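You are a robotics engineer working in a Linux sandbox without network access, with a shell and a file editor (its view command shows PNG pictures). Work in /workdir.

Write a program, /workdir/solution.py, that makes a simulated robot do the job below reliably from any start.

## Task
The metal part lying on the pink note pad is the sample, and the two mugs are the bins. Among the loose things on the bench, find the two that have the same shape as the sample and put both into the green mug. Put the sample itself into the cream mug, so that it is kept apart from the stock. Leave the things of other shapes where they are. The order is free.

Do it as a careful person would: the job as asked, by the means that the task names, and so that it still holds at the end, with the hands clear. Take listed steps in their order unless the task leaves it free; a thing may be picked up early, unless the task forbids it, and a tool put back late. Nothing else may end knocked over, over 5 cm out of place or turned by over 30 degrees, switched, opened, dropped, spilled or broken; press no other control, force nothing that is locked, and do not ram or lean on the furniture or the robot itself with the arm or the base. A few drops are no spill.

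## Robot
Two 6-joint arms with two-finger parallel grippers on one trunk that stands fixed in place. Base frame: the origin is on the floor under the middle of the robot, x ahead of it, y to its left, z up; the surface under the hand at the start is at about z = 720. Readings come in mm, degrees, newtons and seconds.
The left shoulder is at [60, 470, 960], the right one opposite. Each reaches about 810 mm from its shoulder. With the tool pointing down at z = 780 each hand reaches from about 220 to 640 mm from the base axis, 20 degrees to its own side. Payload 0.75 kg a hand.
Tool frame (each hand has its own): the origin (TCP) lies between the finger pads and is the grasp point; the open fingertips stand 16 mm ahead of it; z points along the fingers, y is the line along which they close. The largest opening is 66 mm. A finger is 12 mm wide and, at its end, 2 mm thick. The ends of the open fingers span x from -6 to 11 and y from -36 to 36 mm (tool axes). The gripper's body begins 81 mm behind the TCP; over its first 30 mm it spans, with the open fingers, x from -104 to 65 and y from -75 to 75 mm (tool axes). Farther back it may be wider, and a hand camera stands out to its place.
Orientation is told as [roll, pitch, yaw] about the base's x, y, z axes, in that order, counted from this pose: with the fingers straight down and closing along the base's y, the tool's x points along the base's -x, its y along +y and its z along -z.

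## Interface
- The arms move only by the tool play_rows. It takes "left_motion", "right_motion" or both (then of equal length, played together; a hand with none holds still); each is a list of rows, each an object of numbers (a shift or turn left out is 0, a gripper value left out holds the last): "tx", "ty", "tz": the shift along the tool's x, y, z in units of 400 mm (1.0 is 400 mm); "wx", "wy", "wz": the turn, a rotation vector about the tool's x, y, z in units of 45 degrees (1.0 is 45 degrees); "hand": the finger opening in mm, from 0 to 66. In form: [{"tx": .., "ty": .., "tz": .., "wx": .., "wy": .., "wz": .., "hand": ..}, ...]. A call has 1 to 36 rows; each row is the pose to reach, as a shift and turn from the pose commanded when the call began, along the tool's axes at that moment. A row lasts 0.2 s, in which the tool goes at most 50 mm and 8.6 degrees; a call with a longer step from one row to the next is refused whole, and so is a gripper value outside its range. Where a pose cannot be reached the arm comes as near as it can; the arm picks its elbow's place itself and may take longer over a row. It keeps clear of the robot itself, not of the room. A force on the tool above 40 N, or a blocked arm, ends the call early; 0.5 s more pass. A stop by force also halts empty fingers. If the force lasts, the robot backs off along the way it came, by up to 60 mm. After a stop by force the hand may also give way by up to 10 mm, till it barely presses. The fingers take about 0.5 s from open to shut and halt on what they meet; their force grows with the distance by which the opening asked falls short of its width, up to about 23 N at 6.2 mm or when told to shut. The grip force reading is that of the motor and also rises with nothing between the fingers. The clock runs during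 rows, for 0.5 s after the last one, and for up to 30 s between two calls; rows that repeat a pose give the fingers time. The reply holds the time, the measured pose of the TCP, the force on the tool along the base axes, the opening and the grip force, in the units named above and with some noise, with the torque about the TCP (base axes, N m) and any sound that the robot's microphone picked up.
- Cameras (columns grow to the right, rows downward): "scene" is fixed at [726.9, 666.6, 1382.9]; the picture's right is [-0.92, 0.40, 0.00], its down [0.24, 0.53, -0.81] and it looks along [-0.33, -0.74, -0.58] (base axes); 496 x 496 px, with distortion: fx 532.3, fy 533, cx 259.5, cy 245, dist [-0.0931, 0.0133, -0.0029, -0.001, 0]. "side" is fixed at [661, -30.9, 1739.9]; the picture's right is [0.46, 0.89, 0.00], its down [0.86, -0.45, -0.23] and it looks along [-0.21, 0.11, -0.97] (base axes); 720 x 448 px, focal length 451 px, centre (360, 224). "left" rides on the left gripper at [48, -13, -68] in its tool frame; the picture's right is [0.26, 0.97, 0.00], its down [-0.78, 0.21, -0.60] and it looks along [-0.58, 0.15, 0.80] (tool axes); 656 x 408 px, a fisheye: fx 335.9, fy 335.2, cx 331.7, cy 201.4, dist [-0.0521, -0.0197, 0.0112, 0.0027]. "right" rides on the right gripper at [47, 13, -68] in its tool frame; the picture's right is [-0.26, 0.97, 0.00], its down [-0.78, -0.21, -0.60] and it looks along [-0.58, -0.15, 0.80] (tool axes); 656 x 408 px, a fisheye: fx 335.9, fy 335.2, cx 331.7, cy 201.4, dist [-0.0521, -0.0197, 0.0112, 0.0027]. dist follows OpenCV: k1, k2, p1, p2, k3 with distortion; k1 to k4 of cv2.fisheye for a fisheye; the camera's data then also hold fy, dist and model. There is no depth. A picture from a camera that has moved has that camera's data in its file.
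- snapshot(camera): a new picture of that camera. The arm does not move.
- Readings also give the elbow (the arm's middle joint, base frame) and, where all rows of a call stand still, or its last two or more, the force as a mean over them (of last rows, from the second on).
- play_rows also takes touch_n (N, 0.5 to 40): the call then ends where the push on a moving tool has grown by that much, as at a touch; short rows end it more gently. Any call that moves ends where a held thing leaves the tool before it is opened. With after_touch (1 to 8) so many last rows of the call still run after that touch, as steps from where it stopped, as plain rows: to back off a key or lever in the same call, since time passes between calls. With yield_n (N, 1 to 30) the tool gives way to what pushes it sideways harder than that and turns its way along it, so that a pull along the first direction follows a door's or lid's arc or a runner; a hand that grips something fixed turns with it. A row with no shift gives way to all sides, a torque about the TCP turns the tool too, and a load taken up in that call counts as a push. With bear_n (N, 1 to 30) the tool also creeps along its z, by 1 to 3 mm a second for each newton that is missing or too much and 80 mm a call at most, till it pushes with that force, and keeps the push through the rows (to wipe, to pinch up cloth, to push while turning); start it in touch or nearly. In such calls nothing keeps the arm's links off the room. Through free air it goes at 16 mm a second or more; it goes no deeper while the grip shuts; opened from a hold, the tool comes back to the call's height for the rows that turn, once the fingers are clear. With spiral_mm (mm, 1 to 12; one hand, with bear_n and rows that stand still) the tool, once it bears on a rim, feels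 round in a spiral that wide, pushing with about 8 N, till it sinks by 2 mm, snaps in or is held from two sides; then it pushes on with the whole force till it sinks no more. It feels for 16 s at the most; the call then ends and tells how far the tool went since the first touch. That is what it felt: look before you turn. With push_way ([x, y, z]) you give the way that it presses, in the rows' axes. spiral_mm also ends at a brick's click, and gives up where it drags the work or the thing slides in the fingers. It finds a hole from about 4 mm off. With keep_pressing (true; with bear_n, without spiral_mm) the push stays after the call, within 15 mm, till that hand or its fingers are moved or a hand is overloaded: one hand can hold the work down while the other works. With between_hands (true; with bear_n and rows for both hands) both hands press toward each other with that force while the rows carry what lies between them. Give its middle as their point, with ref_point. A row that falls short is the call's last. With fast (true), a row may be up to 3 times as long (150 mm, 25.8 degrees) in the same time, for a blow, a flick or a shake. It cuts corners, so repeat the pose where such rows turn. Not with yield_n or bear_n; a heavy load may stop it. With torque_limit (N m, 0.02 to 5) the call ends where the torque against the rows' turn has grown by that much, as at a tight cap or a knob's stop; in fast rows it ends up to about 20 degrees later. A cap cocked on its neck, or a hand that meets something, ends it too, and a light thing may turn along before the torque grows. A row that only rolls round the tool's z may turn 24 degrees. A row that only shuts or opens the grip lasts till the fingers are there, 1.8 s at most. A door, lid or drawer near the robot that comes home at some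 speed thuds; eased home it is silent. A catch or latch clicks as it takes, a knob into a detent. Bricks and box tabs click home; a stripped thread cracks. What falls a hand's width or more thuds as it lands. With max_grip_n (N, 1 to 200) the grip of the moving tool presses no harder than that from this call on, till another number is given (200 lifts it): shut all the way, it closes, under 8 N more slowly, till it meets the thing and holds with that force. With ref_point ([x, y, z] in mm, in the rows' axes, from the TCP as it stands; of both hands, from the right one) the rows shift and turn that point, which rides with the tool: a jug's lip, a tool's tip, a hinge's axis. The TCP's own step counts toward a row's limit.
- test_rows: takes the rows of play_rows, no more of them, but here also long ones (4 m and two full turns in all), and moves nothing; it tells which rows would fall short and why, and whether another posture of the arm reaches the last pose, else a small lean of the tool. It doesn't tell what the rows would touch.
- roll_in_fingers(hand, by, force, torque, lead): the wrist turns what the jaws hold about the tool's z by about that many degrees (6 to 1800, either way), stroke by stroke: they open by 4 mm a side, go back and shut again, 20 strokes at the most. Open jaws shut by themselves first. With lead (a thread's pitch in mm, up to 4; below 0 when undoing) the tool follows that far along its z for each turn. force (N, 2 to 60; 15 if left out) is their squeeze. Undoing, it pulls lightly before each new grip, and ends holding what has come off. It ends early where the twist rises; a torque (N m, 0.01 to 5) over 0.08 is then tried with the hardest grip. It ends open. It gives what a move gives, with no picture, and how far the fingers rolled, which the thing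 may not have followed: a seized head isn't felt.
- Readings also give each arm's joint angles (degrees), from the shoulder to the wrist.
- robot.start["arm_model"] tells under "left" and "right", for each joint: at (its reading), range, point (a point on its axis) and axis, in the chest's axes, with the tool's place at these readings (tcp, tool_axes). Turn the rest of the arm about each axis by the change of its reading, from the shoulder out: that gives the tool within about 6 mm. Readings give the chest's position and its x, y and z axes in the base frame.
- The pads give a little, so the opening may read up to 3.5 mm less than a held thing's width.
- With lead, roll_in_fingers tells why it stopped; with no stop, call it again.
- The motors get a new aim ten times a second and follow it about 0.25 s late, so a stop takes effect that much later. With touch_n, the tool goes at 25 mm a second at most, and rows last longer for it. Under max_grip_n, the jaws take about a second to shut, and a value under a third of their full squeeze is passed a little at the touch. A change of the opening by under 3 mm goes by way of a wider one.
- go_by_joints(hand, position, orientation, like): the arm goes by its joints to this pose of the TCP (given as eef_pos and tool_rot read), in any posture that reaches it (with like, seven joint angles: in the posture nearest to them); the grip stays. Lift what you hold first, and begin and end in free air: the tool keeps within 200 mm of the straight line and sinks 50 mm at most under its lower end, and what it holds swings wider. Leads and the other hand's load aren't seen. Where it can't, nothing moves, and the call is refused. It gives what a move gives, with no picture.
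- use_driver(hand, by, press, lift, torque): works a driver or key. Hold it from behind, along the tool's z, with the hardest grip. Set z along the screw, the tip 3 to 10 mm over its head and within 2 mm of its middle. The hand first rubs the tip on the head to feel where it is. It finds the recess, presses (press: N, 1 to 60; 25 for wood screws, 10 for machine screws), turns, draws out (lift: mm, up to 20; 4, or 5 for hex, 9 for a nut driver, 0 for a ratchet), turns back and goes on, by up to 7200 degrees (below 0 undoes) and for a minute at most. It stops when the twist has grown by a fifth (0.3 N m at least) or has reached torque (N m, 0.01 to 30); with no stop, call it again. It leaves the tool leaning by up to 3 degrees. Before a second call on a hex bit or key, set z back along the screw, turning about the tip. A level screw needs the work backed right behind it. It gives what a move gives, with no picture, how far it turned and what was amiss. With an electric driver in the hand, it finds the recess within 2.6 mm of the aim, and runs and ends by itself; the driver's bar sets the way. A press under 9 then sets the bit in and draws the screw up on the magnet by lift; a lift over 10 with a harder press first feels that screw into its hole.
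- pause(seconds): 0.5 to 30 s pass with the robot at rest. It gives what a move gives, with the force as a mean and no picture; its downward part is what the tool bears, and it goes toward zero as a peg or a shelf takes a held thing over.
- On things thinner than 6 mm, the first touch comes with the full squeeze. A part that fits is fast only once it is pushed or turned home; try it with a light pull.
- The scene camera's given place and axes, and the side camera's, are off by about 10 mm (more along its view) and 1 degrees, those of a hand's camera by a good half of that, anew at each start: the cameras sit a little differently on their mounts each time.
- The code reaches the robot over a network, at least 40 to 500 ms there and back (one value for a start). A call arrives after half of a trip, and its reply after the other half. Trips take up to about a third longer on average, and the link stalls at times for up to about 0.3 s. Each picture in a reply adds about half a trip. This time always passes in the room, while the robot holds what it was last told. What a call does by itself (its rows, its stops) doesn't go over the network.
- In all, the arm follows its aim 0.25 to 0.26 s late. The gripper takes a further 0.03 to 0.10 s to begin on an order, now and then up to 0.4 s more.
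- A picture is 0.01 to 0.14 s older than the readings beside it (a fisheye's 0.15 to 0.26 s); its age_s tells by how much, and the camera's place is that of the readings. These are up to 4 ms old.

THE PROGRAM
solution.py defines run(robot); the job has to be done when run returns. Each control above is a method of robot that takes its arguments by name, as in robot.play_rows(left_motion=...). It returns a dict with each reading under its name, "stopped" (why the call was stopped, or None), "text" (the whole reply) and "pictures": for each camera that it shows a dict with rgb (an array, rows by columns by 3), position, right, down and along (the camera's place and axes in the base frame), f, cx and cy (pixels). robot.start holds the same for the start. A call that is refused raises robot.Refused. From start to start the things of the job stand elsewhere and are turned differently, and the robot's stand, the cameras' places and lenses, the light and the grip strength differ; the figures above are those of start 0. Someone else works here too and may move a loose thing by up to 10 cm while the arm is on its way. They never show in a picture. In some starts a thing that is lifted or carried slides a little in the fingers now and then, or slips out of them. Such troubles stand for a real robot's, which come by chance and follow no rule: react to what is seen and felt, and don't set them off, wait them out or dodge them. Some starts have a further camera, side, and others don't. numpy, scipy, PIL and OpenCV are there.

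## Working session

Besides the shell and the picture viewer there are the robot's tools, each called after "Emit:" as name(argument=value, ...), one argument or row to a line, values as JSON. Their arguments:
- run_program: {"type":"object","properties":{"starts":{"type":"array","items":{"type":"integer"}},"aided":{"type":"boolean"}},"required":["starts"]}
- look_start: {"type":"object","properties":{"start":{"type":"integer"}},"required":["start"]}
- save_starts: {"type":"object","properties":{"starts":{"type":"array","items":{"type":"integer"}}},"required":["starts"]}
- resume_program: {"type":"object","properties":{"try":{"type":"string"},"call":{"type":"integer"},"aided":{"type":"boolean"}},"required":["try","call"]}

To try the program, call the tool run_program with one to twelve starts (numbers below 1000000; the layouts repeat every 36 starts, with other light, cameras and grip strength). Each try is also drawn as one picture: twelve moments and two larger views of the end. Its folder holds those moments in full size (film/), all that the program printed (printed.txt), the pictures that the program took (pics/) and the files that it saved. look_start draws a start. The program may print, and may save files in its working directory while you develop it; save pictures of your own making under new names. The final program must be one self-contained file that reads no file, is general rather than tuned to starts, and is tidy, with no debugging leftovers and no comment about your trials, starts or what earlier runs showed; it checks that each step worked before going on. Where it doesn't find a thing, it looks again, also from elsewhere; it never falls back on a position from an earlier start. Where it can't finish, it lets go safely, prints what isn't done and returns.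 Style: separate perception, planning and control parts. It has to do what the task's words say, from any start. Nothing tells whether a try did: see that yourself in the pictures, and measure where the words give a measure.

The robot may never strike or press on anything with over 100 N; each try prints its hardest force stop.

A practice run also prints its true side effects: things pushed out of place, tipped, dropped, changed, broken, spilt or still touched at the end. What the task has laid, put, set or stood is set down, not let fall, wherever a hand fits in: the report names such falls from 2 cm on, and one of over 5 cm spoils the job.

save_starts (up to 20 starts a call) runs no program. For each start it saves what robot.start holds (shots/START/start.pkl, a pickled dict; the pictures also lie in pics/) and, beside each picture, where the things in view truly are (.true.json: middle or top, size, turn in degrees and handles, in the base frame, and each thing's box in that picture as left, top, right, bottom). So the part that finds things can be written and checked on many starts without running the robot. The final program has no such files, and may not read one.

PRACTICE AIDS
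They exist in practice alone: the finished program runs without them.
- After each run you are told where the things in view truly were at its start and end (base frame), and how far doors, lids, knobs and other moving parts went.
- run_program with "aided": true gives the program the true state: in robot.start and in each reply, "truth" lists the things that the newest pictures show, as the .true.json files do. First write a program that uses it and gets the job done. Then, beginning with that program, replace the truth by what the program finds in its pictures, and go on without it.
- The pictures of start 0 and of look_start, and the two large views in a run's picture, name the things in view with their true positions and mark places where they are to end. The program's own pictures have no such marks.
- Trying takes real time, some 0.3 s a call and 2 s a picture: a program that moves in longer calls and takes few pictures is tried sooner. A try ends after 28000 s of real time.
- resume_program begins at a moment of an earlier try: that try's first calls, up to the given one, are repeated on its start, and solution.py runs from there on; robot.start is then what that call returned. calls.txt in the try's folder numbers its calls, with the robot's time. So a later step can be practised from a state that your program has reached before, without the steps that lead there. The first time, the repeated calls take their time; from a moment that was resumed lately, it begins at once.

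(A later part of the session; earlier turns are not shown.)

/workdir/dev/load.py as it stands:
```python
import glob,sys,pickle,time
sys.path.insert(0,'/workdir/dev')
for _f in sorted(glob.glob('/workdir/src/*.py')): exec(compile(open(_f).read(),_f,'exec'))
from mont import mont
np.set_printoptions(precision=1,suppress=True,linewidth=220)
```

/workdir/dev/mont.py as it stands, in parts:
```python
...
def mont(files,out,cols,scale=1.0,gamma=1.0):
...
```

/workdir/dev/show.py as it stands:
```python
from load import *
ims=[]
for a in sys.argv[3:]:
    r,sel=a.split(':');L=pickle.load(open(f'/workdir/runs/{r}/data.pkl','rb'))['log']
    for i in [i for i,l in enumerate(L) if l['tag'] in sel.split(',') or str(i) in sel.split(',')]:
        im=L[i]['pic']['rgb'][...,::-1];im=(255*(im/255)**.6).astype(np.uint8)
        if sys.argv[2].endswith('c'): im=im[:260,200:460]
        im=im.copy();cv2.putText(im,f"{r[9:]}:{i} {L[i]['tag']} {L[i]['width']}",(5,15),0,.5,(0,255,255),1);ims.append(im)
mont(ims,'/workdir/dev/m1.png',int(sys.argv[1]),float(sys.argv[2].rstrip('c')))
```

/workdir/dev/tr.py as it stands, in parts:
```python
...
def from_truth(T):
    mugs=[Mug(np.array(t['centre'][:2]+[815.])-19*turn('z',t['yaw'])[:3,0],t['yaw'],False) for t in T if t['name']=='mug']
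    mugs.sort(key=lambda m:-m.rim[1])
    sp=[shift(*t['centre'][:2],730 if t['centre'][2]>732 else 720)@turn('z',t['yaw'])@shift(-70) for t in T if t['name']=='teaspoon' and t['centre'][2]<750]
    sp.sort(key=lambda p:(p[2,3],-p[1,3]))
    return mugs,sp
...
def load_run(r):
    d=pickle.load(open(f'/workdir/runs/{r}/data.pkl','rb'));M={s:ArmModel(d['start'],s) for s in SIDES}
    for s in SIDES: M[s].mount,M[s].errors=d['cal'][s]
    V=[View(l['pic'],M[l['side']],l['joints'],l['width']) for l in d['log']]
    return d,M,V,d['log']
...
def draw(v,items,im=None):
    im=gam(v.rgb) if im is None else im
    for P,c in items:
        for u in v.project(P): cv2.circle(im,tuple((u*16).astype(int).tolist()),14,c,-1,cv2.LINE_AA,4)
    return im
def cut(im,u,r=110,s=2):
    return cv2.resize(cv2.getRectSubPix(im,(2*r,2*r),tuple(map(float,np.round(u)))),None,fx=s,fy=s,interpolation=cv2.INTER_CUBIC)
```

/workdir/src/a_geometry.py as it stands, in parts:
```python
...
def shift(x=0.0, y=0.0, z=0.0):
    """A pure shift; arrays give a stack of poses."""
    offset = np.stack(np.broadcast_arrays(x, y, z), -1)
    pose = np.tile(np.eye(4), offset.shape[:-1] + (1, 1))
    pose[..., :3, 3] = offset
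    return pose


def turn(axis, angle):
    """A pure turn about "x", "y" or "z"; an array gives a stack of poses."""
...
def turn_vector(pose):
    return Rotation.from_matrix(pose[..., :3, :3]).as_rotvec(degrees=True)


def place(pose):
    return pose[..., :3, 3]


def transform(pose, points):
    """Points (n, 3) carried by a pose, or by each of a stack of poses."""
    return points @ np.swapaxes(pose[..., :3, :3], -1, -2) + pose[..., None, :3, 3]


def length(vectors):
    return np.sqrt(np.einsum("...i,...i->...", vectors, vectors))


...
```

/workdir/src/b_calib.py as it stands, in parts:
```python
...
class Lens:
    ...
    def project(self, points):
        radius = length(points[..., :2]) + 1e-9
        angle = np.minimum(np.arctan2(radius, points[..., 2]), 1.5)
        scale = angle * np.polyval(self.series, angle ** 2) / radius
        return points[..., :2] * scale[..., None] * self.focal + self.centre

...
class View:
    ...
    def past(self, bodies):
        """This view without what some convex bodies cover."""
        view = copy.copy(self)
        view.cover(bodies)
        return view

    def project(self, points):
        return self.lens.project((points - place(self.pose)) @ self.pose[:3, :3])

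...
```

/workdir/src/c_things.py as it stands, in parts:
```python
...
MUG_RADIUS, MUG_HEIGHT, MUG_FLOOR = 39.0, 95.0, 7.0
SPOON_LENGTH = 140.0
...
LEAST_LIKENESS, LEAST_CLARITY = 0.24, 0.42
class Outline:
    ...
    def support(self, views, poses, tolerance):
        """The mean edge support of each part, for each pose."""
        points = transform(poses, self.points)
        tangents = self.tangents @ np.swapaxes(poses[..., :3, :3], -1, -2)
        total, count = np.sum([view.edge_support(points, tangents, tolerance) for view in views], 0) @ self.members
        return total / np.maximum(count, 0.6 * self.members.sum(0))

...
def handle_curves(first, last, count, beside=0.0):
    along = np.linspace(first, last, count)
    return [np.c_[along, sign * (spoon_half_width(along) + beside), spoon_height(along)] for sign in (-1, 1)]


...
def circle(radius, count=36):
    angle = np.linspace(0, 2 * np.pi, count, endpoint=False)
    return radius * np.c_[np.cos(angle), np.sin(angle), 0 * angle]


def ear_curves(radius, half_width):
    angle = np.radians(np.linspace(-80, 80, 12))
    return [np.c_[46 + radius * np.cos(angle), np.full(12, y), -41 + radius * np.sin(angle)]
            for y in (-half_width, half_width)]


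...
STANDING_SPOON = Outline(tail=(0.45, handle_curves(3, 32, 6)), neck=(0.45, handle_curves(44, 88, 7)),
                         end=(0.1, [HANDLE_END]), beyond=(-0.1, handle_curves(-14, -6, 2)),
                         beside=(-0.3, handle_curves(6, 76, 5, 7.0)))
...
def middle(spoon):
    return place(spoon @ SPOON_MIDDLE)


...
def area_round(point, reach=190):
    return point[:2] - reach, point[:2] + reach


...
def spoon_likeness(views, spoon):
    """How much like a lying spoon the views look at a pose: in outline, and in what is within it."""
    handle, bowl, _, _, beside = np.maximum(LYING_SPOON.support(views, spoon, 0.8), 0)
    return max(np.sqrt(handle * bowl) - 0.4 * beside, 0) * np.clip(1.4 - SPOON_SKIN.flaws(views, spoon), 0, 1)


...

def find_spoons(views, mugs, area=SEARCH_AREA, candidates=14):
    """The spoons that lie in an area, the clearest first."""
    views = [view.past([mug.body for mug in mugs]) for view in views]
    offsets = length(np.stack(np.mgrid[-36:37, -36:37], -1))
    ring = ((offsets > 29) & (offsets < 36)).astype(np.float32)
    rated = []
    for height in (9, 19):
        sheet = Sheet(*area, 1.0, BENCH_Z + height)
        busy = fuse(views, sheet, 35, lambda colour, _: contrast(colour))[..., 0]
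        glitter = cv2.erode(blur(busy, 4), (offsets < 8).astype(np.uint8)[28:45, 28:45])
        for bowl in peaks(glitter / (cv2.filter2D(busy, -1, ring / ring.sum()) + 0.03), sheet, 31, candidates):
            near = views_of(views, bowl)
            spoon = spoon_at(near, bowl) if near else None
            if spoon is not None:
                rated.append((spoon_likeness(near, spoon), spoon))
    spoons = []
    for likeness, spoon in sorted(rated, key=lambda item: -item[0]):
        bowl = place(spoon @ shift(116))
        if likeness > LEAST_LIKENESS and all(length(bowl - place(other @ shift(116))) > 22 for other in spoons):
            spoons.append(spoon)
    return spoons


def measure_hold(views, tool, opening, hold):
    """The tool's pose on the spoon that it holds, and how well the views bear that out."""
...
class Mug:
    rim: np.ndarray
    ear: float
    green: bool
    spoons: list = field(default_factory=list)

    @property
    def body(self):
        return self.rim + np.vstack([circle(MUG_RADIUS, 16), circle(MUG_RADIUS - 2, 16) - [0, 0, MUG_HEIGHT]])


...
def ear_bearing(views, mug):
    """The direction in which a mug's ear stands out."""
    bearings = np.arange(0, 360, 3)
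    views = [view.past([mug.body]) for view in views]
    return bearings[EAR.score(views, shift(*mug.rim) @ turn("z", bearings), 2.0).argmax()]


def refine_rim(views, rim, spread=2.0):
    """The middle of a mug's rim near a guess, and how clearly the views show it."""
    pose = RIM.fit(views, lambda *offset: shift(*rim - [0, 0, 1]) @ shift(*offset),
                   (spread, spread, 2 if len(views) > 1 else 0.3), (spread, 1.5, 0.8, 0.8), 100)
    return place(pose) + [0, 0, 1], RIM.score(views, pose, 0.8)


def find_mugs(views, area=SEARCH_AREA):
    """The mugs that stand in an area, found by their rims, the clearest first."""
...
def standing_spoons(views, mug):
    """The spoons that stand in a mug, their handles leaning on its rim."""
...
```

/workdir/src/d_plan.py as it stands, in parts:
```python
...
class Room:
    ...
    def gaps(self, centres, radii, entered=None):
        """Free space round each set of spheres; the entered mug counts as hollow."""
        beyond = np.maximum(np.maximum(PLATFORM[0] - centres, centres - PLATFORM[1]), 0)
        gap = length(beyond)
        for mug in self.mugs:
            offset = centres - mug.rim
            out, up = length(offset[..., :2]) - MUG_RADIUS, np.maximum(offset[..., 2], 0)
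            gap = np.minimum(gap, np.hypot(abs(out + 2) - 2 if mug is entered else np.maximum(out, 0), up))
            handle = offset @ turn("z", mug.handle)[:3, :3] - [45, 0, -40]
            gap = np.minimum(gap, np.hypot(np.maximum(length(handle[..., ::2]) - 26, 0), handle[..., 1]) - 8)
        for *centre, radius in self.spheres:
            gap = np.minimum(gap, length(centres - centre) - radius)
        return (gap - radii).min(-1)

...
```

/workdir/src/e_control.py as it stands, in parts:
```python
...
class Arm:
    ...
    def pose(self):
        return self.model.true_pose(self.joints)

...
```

View /workdir/dev/m1.png

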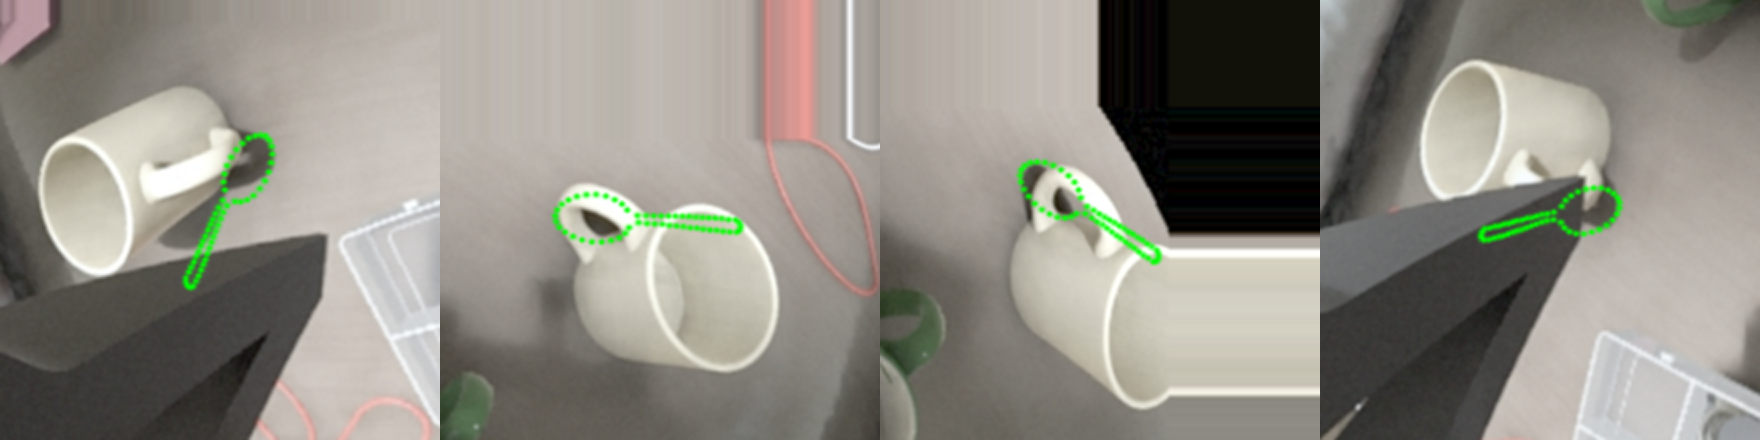

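```bash
cd /workdir && python3 - <<'E'
p='src/c_things.py';s=open(p).read()
s=s.replace("np.maximum(count, 0.6 * self.members.sum(0))","np.maximum(count, 0.6 * np.sqrt(len(views)) * self.members.sum(0))")
s=s.replace("views = [view.past([mug.body for mug in mugs]) for view in views]","views = past_mugs(views, mugs)")
s=s.replace('''def find_spoons(views''','''def past_mugs(views, mugs):
    return [view.past([piece for mug in mugs for piece in mug.pieces()]) for view in views]


def overlap(first, second):
    """Whether two outlines of spoons lie for the most part on one another."""
    first, second = (transform(spoon, np.linspace([0, 0, 7], [SPOON_LENGTH, 0, 7], 29)) for spoon in (first, second))
    return np.median(length((first[:, None] - second)[..., :2]).min(1)) < 7 or length(first[23] - second[23]) < 18


def find_spoons(views''')
s=s.replace('''        bowl = place(spoon @ shift(116))
        if likeness > LEAST_LIKENESS and all(length(bowl - place(other @ shift(116))) > 22 for other in spoons):''','''        if likeness > LEAST_LIKENESS and not any(overlap(spoon, other) for other in spoons):''')
s=s.replace('''    @property
    def body(self):
        return self.rim + np.vstack([circle(MUG_RADIUS, 16), circle(MUG_RADIUS - 2, 16) - [0, 0, MUG_HEIGHT]])
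''','''    def pieces(self):
        """Convex bodies that cover the cup, its ear and the handles that stand in it."""
        cup = self.rim + np.vstack([circle(MUG_RADIUS, 16), circle(MUG_RADIUS - 2, 16) - [0, 0, MUG_HEIGHT]])
        ear = transform(shift(*self.rim) @ turn("z", self.ear), np.vstack(ear_curves(32, 6)))
        return [cup, ear] + [transform(spoon, np.vstack(handle_curves(0, 50, 2))) for spoon in self.spoons]
''').replace("view.past([mug.body])","view.past(mug.pieces()[:1])")
open(p,'w').write(s)
p='src/d_plan.py';s=open(p).read()
s=s.replace("mug.handle","mug.ear")
open(p,'w').write(s)
E
cd dev; cat > t_near.py <<'E'
from tr import *
import load
load.LEAST_LIKENESS=.12
A=[];B=[];C=[]
for r in sys.argv[1:]:
    d,M,V,L=load_run(r);G=find_mugs(V[:18])
    for i,(v,l) in enumerate(zip(V,L)):
        if l['tag']=='near':
            tm,ts=from_truth(l['truth']);c=place(v.pose)+v.pose[:3,2]*(place(v.pose)[2]-720)/-v.pose[2,2]
            t0=time.time();S=find_spoons([v],G,area_round(c),8);print(r,i,'t %.1f'%(time.time()-t0),len(ts),end=':')
            for p in S:
                t=min(ts+[np.eye(4)],key=lambda t:length(middle(t)-middle(p)));e=middle(p)-middle(t)
                print('  %.2f'%spoon_likeness(past_mugs([v],G),p),*((e.round(),turn_vector(inverse(t)@p).round()) if length(e)<20 else('FALSE',middle(p).round())),end='')
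            print()
        if l['tag']=='check':
            g=min(G,key=lambda g:length(v.project(g.rim)-[330,100]));load.LEAST_CLARITY=.2;t0=time.time();S=standing_spoons([v],g);load.LEAST_CLARITY=.42
            print('  check',i,'t %.1f'%(time.time()-t0),[(100*STANDING_SPOON.support([v],p,.7)).round() for p in S],refine_rim([v],g.rim)[0]-g.rim,'%.2f'%refine_rim([v],g.rim)[1])
            A.append(cut(draw(v,[(transform(p,STANDING_SPOON.points[:29]),c) for p,c in zip(S,[(0,255,0),(255,255,0),(0,0,255),(255,0,255)])]),v.project(g.rim)))
mont(A,'m1.png',4)
E
python3 t_near.py 005_start0 006_start{1,2,3,4,5,34}
```

```text
005_start0 18 t 0.8 3:  0.77 [ 8.  0. -2.] [-3. -1. -0.]
  check 26 t 0.1 [array([ 71.,  45.,  21.,  -9., -20.]), array([24., 42., 72.,  7., -1.])] [0.4 0.7 0.2] 0.64
005_start0 27 t 0.6 2:  0.60 [6. 0. 3.] [-2. -1.  1.]
005_start0 29 t 0.7 2:  0.49 [ 7. -0.  4.] [-3.  2.  1.]  0.19 FALSE [ 510. -163.  726.]  0.16 FALSE [405. -37. 732.]
  check 37 t 0.1 [array([65., 59., 35., -1.,  3.])] [0.3 1.  0.1] 0.62
006_start1 18 t 0.8 3:  0.58 [-2. -2. -2.] [-2.  2. -0.]
  check 27 t 0.1 [array([ 65.,  45.,  39.,  -3., -14.]), array([39., 37., 54.,  2.,  9.]), array([27., 72., 64., 15., 28.])] [0.2 0.4 0.2] 0.76
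006_start1 28 t 0.8 2:  0.60 [ 1. -2.  1.] [176.   1.  16.]
006_start1 35 t 0.8 2:  0.54 [10. -1.  1.] [14.  3.  2.]
006_start1 36 t 0.7 2:  0.59 [11.  1.  3.] [-174.   -0.   -2.]
006_start1 42 t 0.7 2:  0.53 [ 6. -1.  2.] [ 1. -2. -1.]
006_start1 43 t 0.8 2:  0.53 [ 6. -0.  3.] [-2. -2. -0.]
006_start1 48 t 0.8 2:  0.44 [-0. -1.  7.] [2. 5. 1.]
006_start1 49 t 1.0 2:  0.45 [18. -2.  4.] [ -49. -154.  -24.]  0.36 [-1. -1.  1.] [-5. -1. -0.]  0.19 [ -4. -11.  -0.] [ -3. -29. 173.]
  check 58 t 0.1 [array([ 44.,  56.,  31., -19., -10.]), array([40., 59., 65.,  1., 23.])] [-1.5  1.2  0.3] 0.57
006_start2 18 t 1.0 3:  0.57 [ 3.  2. -2.] [-1.  1.  1.]
006_start2 20 t 1.1 3:  0.15 [ 2.  8. 11.] [  0.  -5. 169.]
006_start2 26 t 0.9 3:  0.34 [18.  2. -4.] [ -4. -21. 167.]
006_start2 32 t 0.8 3:  0.29 [17.  3. -2.] [ -1. -25. 172.]
006_start2 38 t 0.8 3:  0.30 [10.  3. -4.] [   2.   -8. -178.]
006_start2 44 t 0.8 3:  0.32 [18.  1. -3.] [  1. -10. 167.]
006_start2 50 t 0.7 3:  0.48 [8. 3. 9.] [ 1. -2. -1.]
006_start2 56 t 0.8 3:  0.42 [4. 3. 0.] [-8.  2.  1.]
006_start2 62 t 0.6 3:  0.46 [5. 3. 4.] [175.  -1.  10.]
006_start2 63 t 1.0 3:  0.48 [5. 2. 0.] [176.   0.  12.]  0.16 FALSE [237. 208. 736.]
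006_start2 69 t 1.1 3:  0.47 [8. 4. 5.] [ 4. -1.  0.]
006_start2 76 t 1.1 3:  0.44 [6. 3. 0.] [ 2.  0. -0.]  0.18 FALSE [259. 209. 728.]
006_start2 77 t 0.9 3:  0.39 [ 5.  2. -1.] [-3.  1.  1.]  0.13 FALSE [236. 113. 724.]
  check 86 t 0.1 [array([ 66.,  57.,   0.,   0., -26.]), array([50., 48., 64.,  8., 23.]), array([62., 29., 79., 16., 17.])] [-0.5  0.6  0.2] 0.57
006_start3 18 t 1.0 3:  0.58 [-0.  3.  0.] [-2. -3. -0.]
  check 27 t 0.1 [array([46., 36., 94., -4., -9.]), array([35., 40., 48.,  4., 10.])] [1.1 0.7 0.2] 0.72
006_start3 28 t 0.9 2:  0.58 [1. 2. 0.] [0. 2. 1.]
  check 37 t 0.1 [array([ 59.,  52.,  40.,   6., -14.])] [-0.7 -0.5  0.1] 0.66
006_start3 38 t 0.8 1:  0.30 [ 2.  2. -1.] [-3.  1.  1.]
006_start3 45 t 0.9 1:  0.41 [3. 1. 1.] [-2. -1. -0.]
006_start3 46 t 0.9 1:  0.36 [3. 3. 4.] [-3.  4.  0.]
  check 55 t 0.1 [array([44., 53., 66.,  4., 26.]), array([42., 34., 66.,  4.,  1.])] [0.  0.6 0.2] 0.57
006_start4 18 t 0.7 3:  0.46 [ 7. -6.  1.] [-2. -1. -4.]  0.13 FALSE [444. 278. 733.]
006_start4 24 t 0.7 3:  0.54 [ 4. -6.  2.] [-17.  -1.  -7.]  0.14 FALSE [448. 276. 735.]
  check 33 t 0.1 [array([ 71.,  79.,  -4.,   5., -19.]), array([47., 62., 70., 13., 23.]), array([52., 47., 60., 31., 32.])] [ 0.1 -0.4 -0. ] 0.55
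006_start4 34 t 0.7 2:  0.66 [ 0. -5. -6.] [-4. -1. -0.]
006_start4 39 t 0.9 2:  0.43 [4. 1. 6.] [-163.   -8.  -12.]
006_start4 40 t 0.9 2:  0.63 [-2. -5. -2.] [-3. -2.  0.]
006_start4 47 t 0.8 1:
006_start4 53 t 0.9 1:  0.12 FALSE [464.  -9. 722.]
006_start4 60 t 0.7 1:
006_start4 67 t 0.7 1:  0.34 [ -2.  -4. -14.] [-5.  2. -1.]
  check 76 t 0.1 [] [1.2 1.3 0.2] 0.69
006_start5 18 t 0.6 3:  0.29 [ 0. -3.  2.] [ 1. -1. -0.]
006_start5 24 t 0.6 3:  0.51 [ 1. -3. -0.] [-10.   3.   1.]
006_start5 25 t 0.6 3:  0.34 [-1. -3.  4.] [-10.  -0.   0.]
006_start5 31 t 0.5 3:  0.46 [ 1. -3.  3.] [ 6.  1. -0.]
006_start5 37 t 0.8 3:  0.46 [-0. -4.  4.] [-4. -1. -1.]
006_start5 38 t 0.8 3:  0.41 [ 0. -3.  6.] [-2. -1. -0.]
006_start5 44 t 0.8 3:  0.47 [-4. -4. -0.] [0. 4. 1.]  0.29 [ -1.   4. -13.] [   2. -176.    2.]
006_start34 18 t 0.8 3:  0.67 [-0.  3. -1.] [-4.  2.  1.]  0.21 FALSE [638. 228. 731.]  0.16 FALSE [252. 310. 736.]  0.14 FALSE [310. 279. 735.]
  check 27 t 0.1 [array([ 60.,  61.,  11.,  -1., -19.])] [-0.8 -0.6 -0.1] 0.54
006_start34 28 t 0.7 2:  0.51 [ 4. -1. -6.] [171.   1.   6.]
006_start34 34 t 0.7 2:  0.46 [  5.  -0. -12.] [173.   2. -11.]
006_start34 36 t 0.7 2:  0.61 [ 2.  2. -3.] [-8. -1.  1.]
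006_start34 43 t 0.8 2:  0.70 [ 1.  2. -9.] [-156.    3.   22.]
006_start34 44 t 0.8 2:  0.56 [3. 3. 4.] [173.   5.  -3.]  0.22 [-1.  1.  8.] [  3.   4. 170.]
006_start34 49 t 0.7 2:  0.69 [2. 2. 4.] [ 1.  2. -1.]  0.34 [  8.   0. -17.] [-174.   -5.   -7.]
006_start34 50 t 0.8 2:  0.36 [ 5.  3. -7.] [-3.  2.  1.]  0.21 FALSE [ 394. -162.  729.]
006_start34 56 t 0.8 2:  0.36 [ 5.  4. -8.] [2. 2. 1.]  0.33 [11.  0.  6.] [-179.    3.    3.]
006_start34 63 t 0.8 2:  0.36 [12.  3.  1.] [-167.    2.    1.]  0.33 [4. 2. 0.] [-177.   -2.   -0.]
006_start34 64 t 0.9 2:  0.70 [ 3.  3. -3.] [ 2. -1.  1.]  0.48 [5. 3. 6.] [-4.  5.  1.]
006_start34 71 t 1.0 2:  0.67 [10.  1.  1.] [-168.   -7.    6.]  0.43 [4. 0. 7.] [-176.   -1.   13.]
006_start34 72 t 0.9 2:  0.67 [12. -3.  8.] [175.   7.   1.]  0.48 [6. 1. 7.] [145.   7.   0.]
```

View /workdir/dev/m1.png

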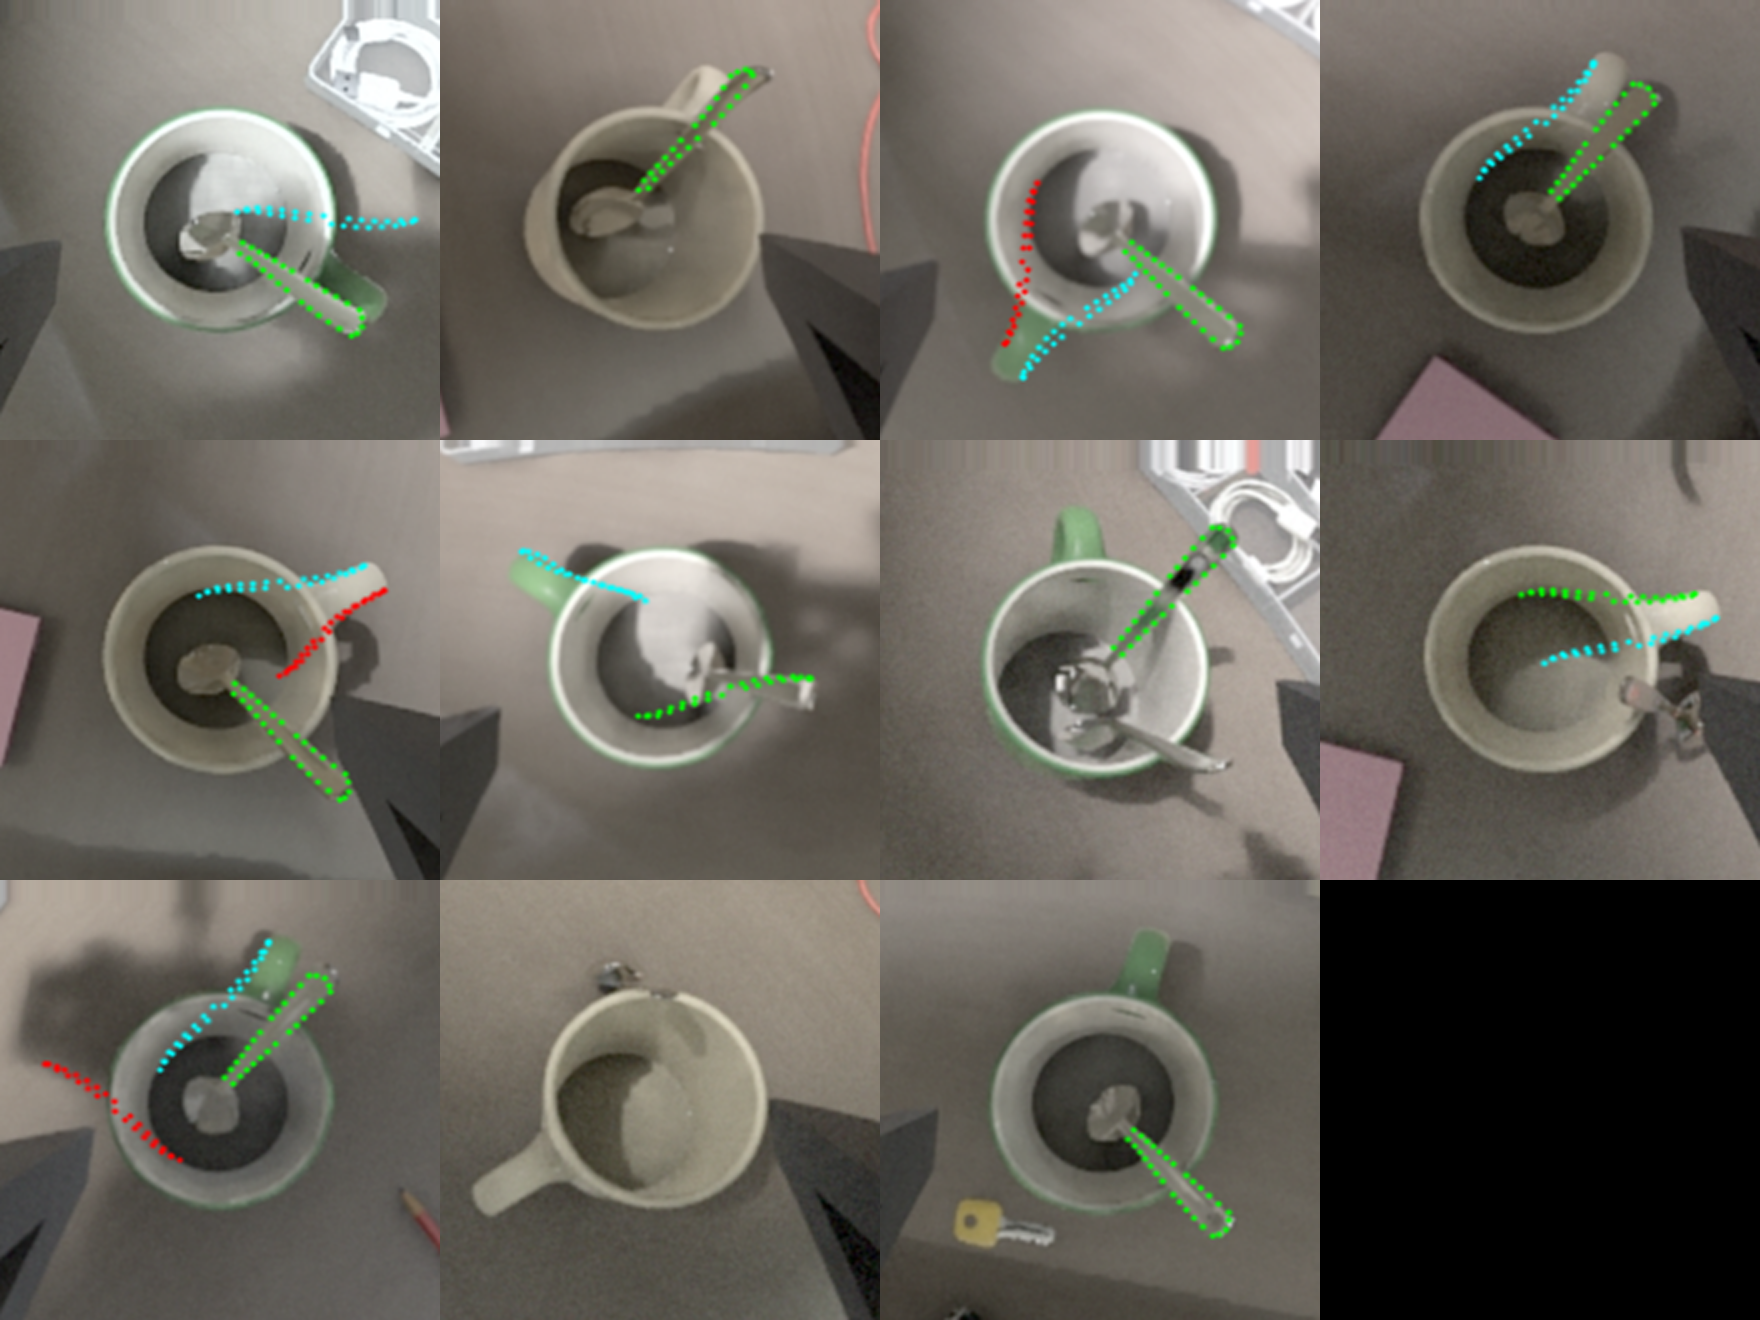

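```bash
cd /workdir/dev; python3 show.py 3 0.9 006_start2:20,26,50 006_start4:47,53 006_start1:49; cp m1.png m2.png; cat > t_hold.py <<'E'
from tr import *
A=[]
def ds(h,h0): 
    c=h0@inverse(h);return np.r_[place(h@FINGERTIP),turn_vector(c),place(c@shift(140))-[140,0,0]].round()
for r in sys.argv[1:]:
    d,M,V,L=load_run(r)
    for i,(v,l) in enumerate(zip(V,L)):
        if l['tag']=='over' and l['width']>2 and L[i+1]['tag']=='watch':
            T=l['poses'][l['side']];t0=time.time();h,s=measure_hold([v],T,l['width'],l['held']);h2,s2=measure_hold([v,V[i+1]],T,l['width'],l['held'])
            print(r,i,l['width'],'%.2f'%s,ds(h,l['held']),'%.2f'%s2,ds(h2,l['held']),'t%.1f'%(time.time()-t0))
            it=[(transform(T@inverse(h),HELD_SPOON.points[:61]),(0,255,0)),(transform(T@inverse(h2),HELD_SPOON.points[:61]),(0,0,255))]
            A+=[draw(v,it)[:400,130:530],cut(draw(V[i+1],it),V[i+1].project(middle(T@inverse(h))),100)]
mont(A,'m1.png',6,.85)
E
python3 t_hold.py 005_start0 006_start{1,2,3,4,5,34}
```

```text
Traceback (most recent call last):
  File "/workdir/dev/t_hold.py", line 9, in <module>
    T=l['poses'][l['side']];t0=time.time();h,s=measure_hold([v],T,l['width'],l['held']);h2,s2=measure_hold([v,V[i+1]],T,l['width'],l['held'])
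                                                                             ~^^^^^^^^
KeyError: 'held'
```

View /workdir/dev/m2.png

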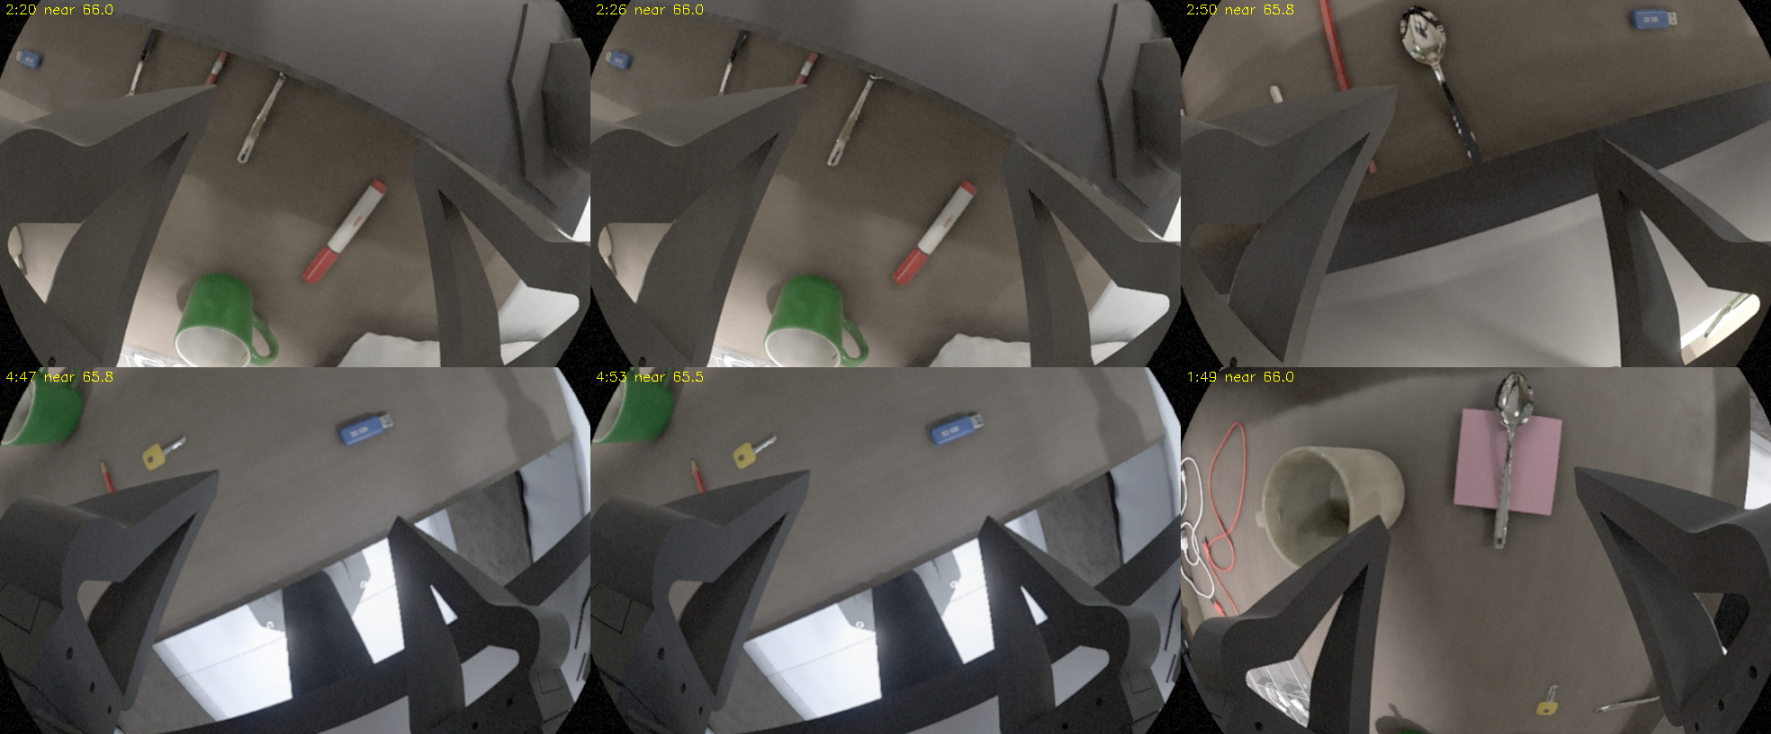

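View /workdir/dev/m1.png

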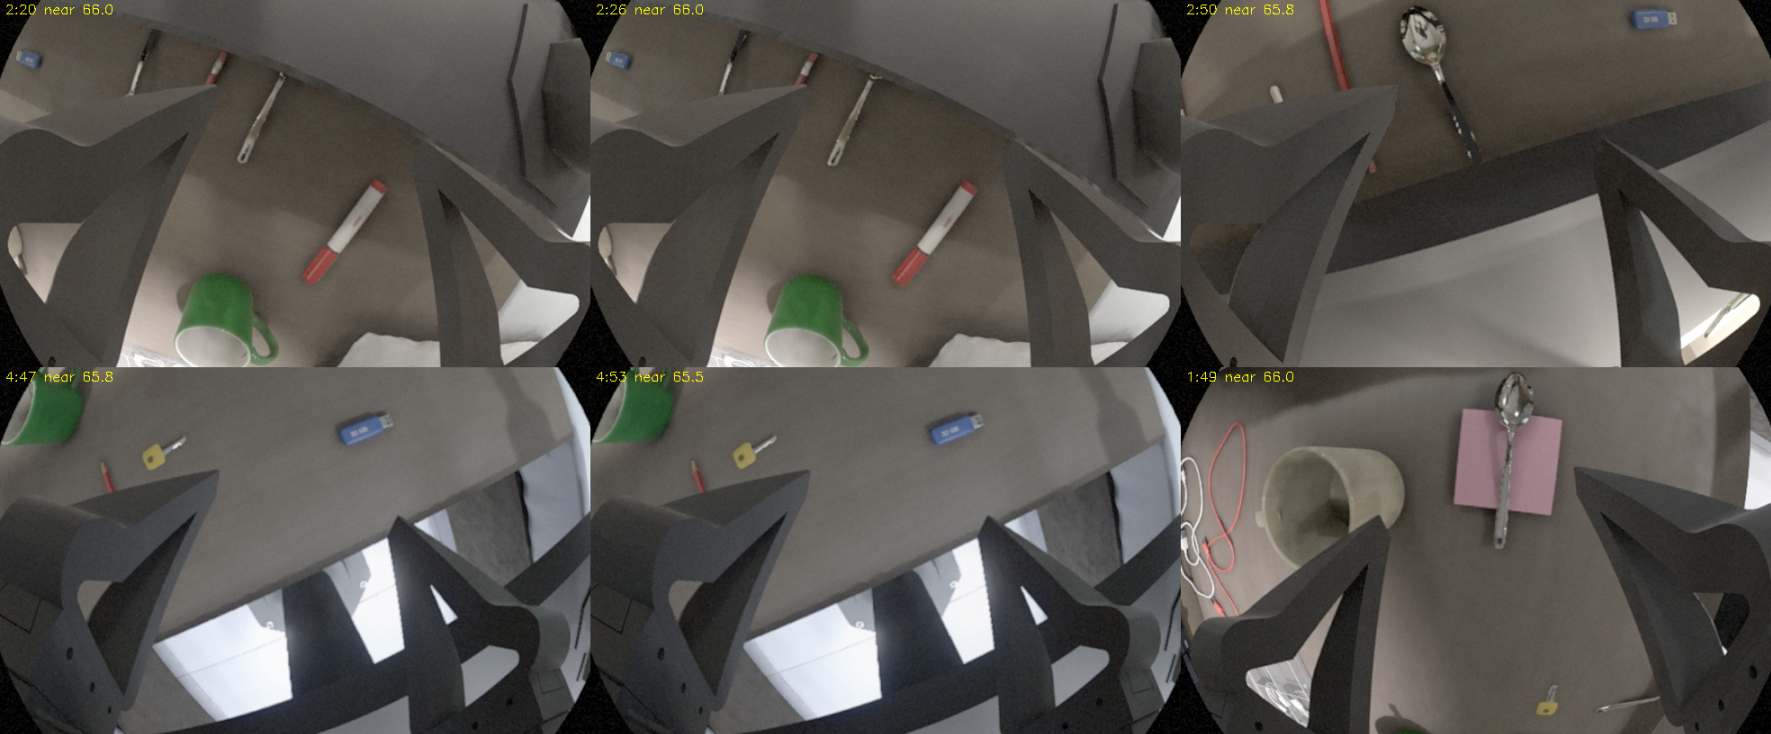

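```bash
cd /workdir/dev; python3 t_hold.py 006_start{1,2,3,4,5,34}
```

```text
006_start1 22 7.8 0.71 [ 22.   0.   2.  10.  29.  -5. -14.  -4. -60.] 0.62 [25. -0.  0.  3.  3.  1. -1.  2. -7.] t0.3
006_start1 53 7.4 0.55 [ 30.  -1.   0.  -6.   6.   0.  -7.   1. -13.] 0.54 [23.  3. -2. -9. -2.  4.  1.  5.  6.] t0.3
006_start2 81 7.7 0.61 [ 21.   0.   1. -10.  18.   2.  -4.   2. -38.] 0.68 [24. -0.  1.  5.  0.  0.  0.  1. -2.] t0.2
006_start3 22 8.1 0.65 [ 27.  -0.   2.  -3.  13.   0.  -7.   0. -27.] 0.44 [ 25.  -0.   4.   3.   9.  -1.  -3.   0. -23.] t0.2
006_start3 32 8.1 0.39 [ 26.  -1.   0.   1.   5.   0.  -2.   1. -10.] 0.50 [ 23.   0.   6.  -4.   6.  -1.  -1.  -3. -19.] t0.2
006_start3 50 8.7 0.52 [ 21.  -0.   4.  -2.  44.   1. -33.   1. -86.] 0.58 [ 18.  -0.   5.   3.  27.  -0.  -9.   1. -59.] t0.2
006_start4 28 7.5 0.78 [ 24.   1.   2.   3.  39.  -7. -29. -12. -75.] 0.43 [20.  1.  2. -4.  0. -1.  4. -3. -3.] t0.3
006_start4 71 8.7 0.58 [ 24.  -1.   3.   1.  32.  -1. -19.  -1. -63.] 0.62 [ 22.  -1.  -2.   3.  39.  -1. -23.   1. -72.] t0.3
006_start34 22 8.1 0.73 [ 22.   0.   2.  -1.  34.  -4. -19.  -8. -68.] 0.54 [ 25.   0.   1. -11.  -2.  -2.  -1.  -5.   3.] t0.2
```

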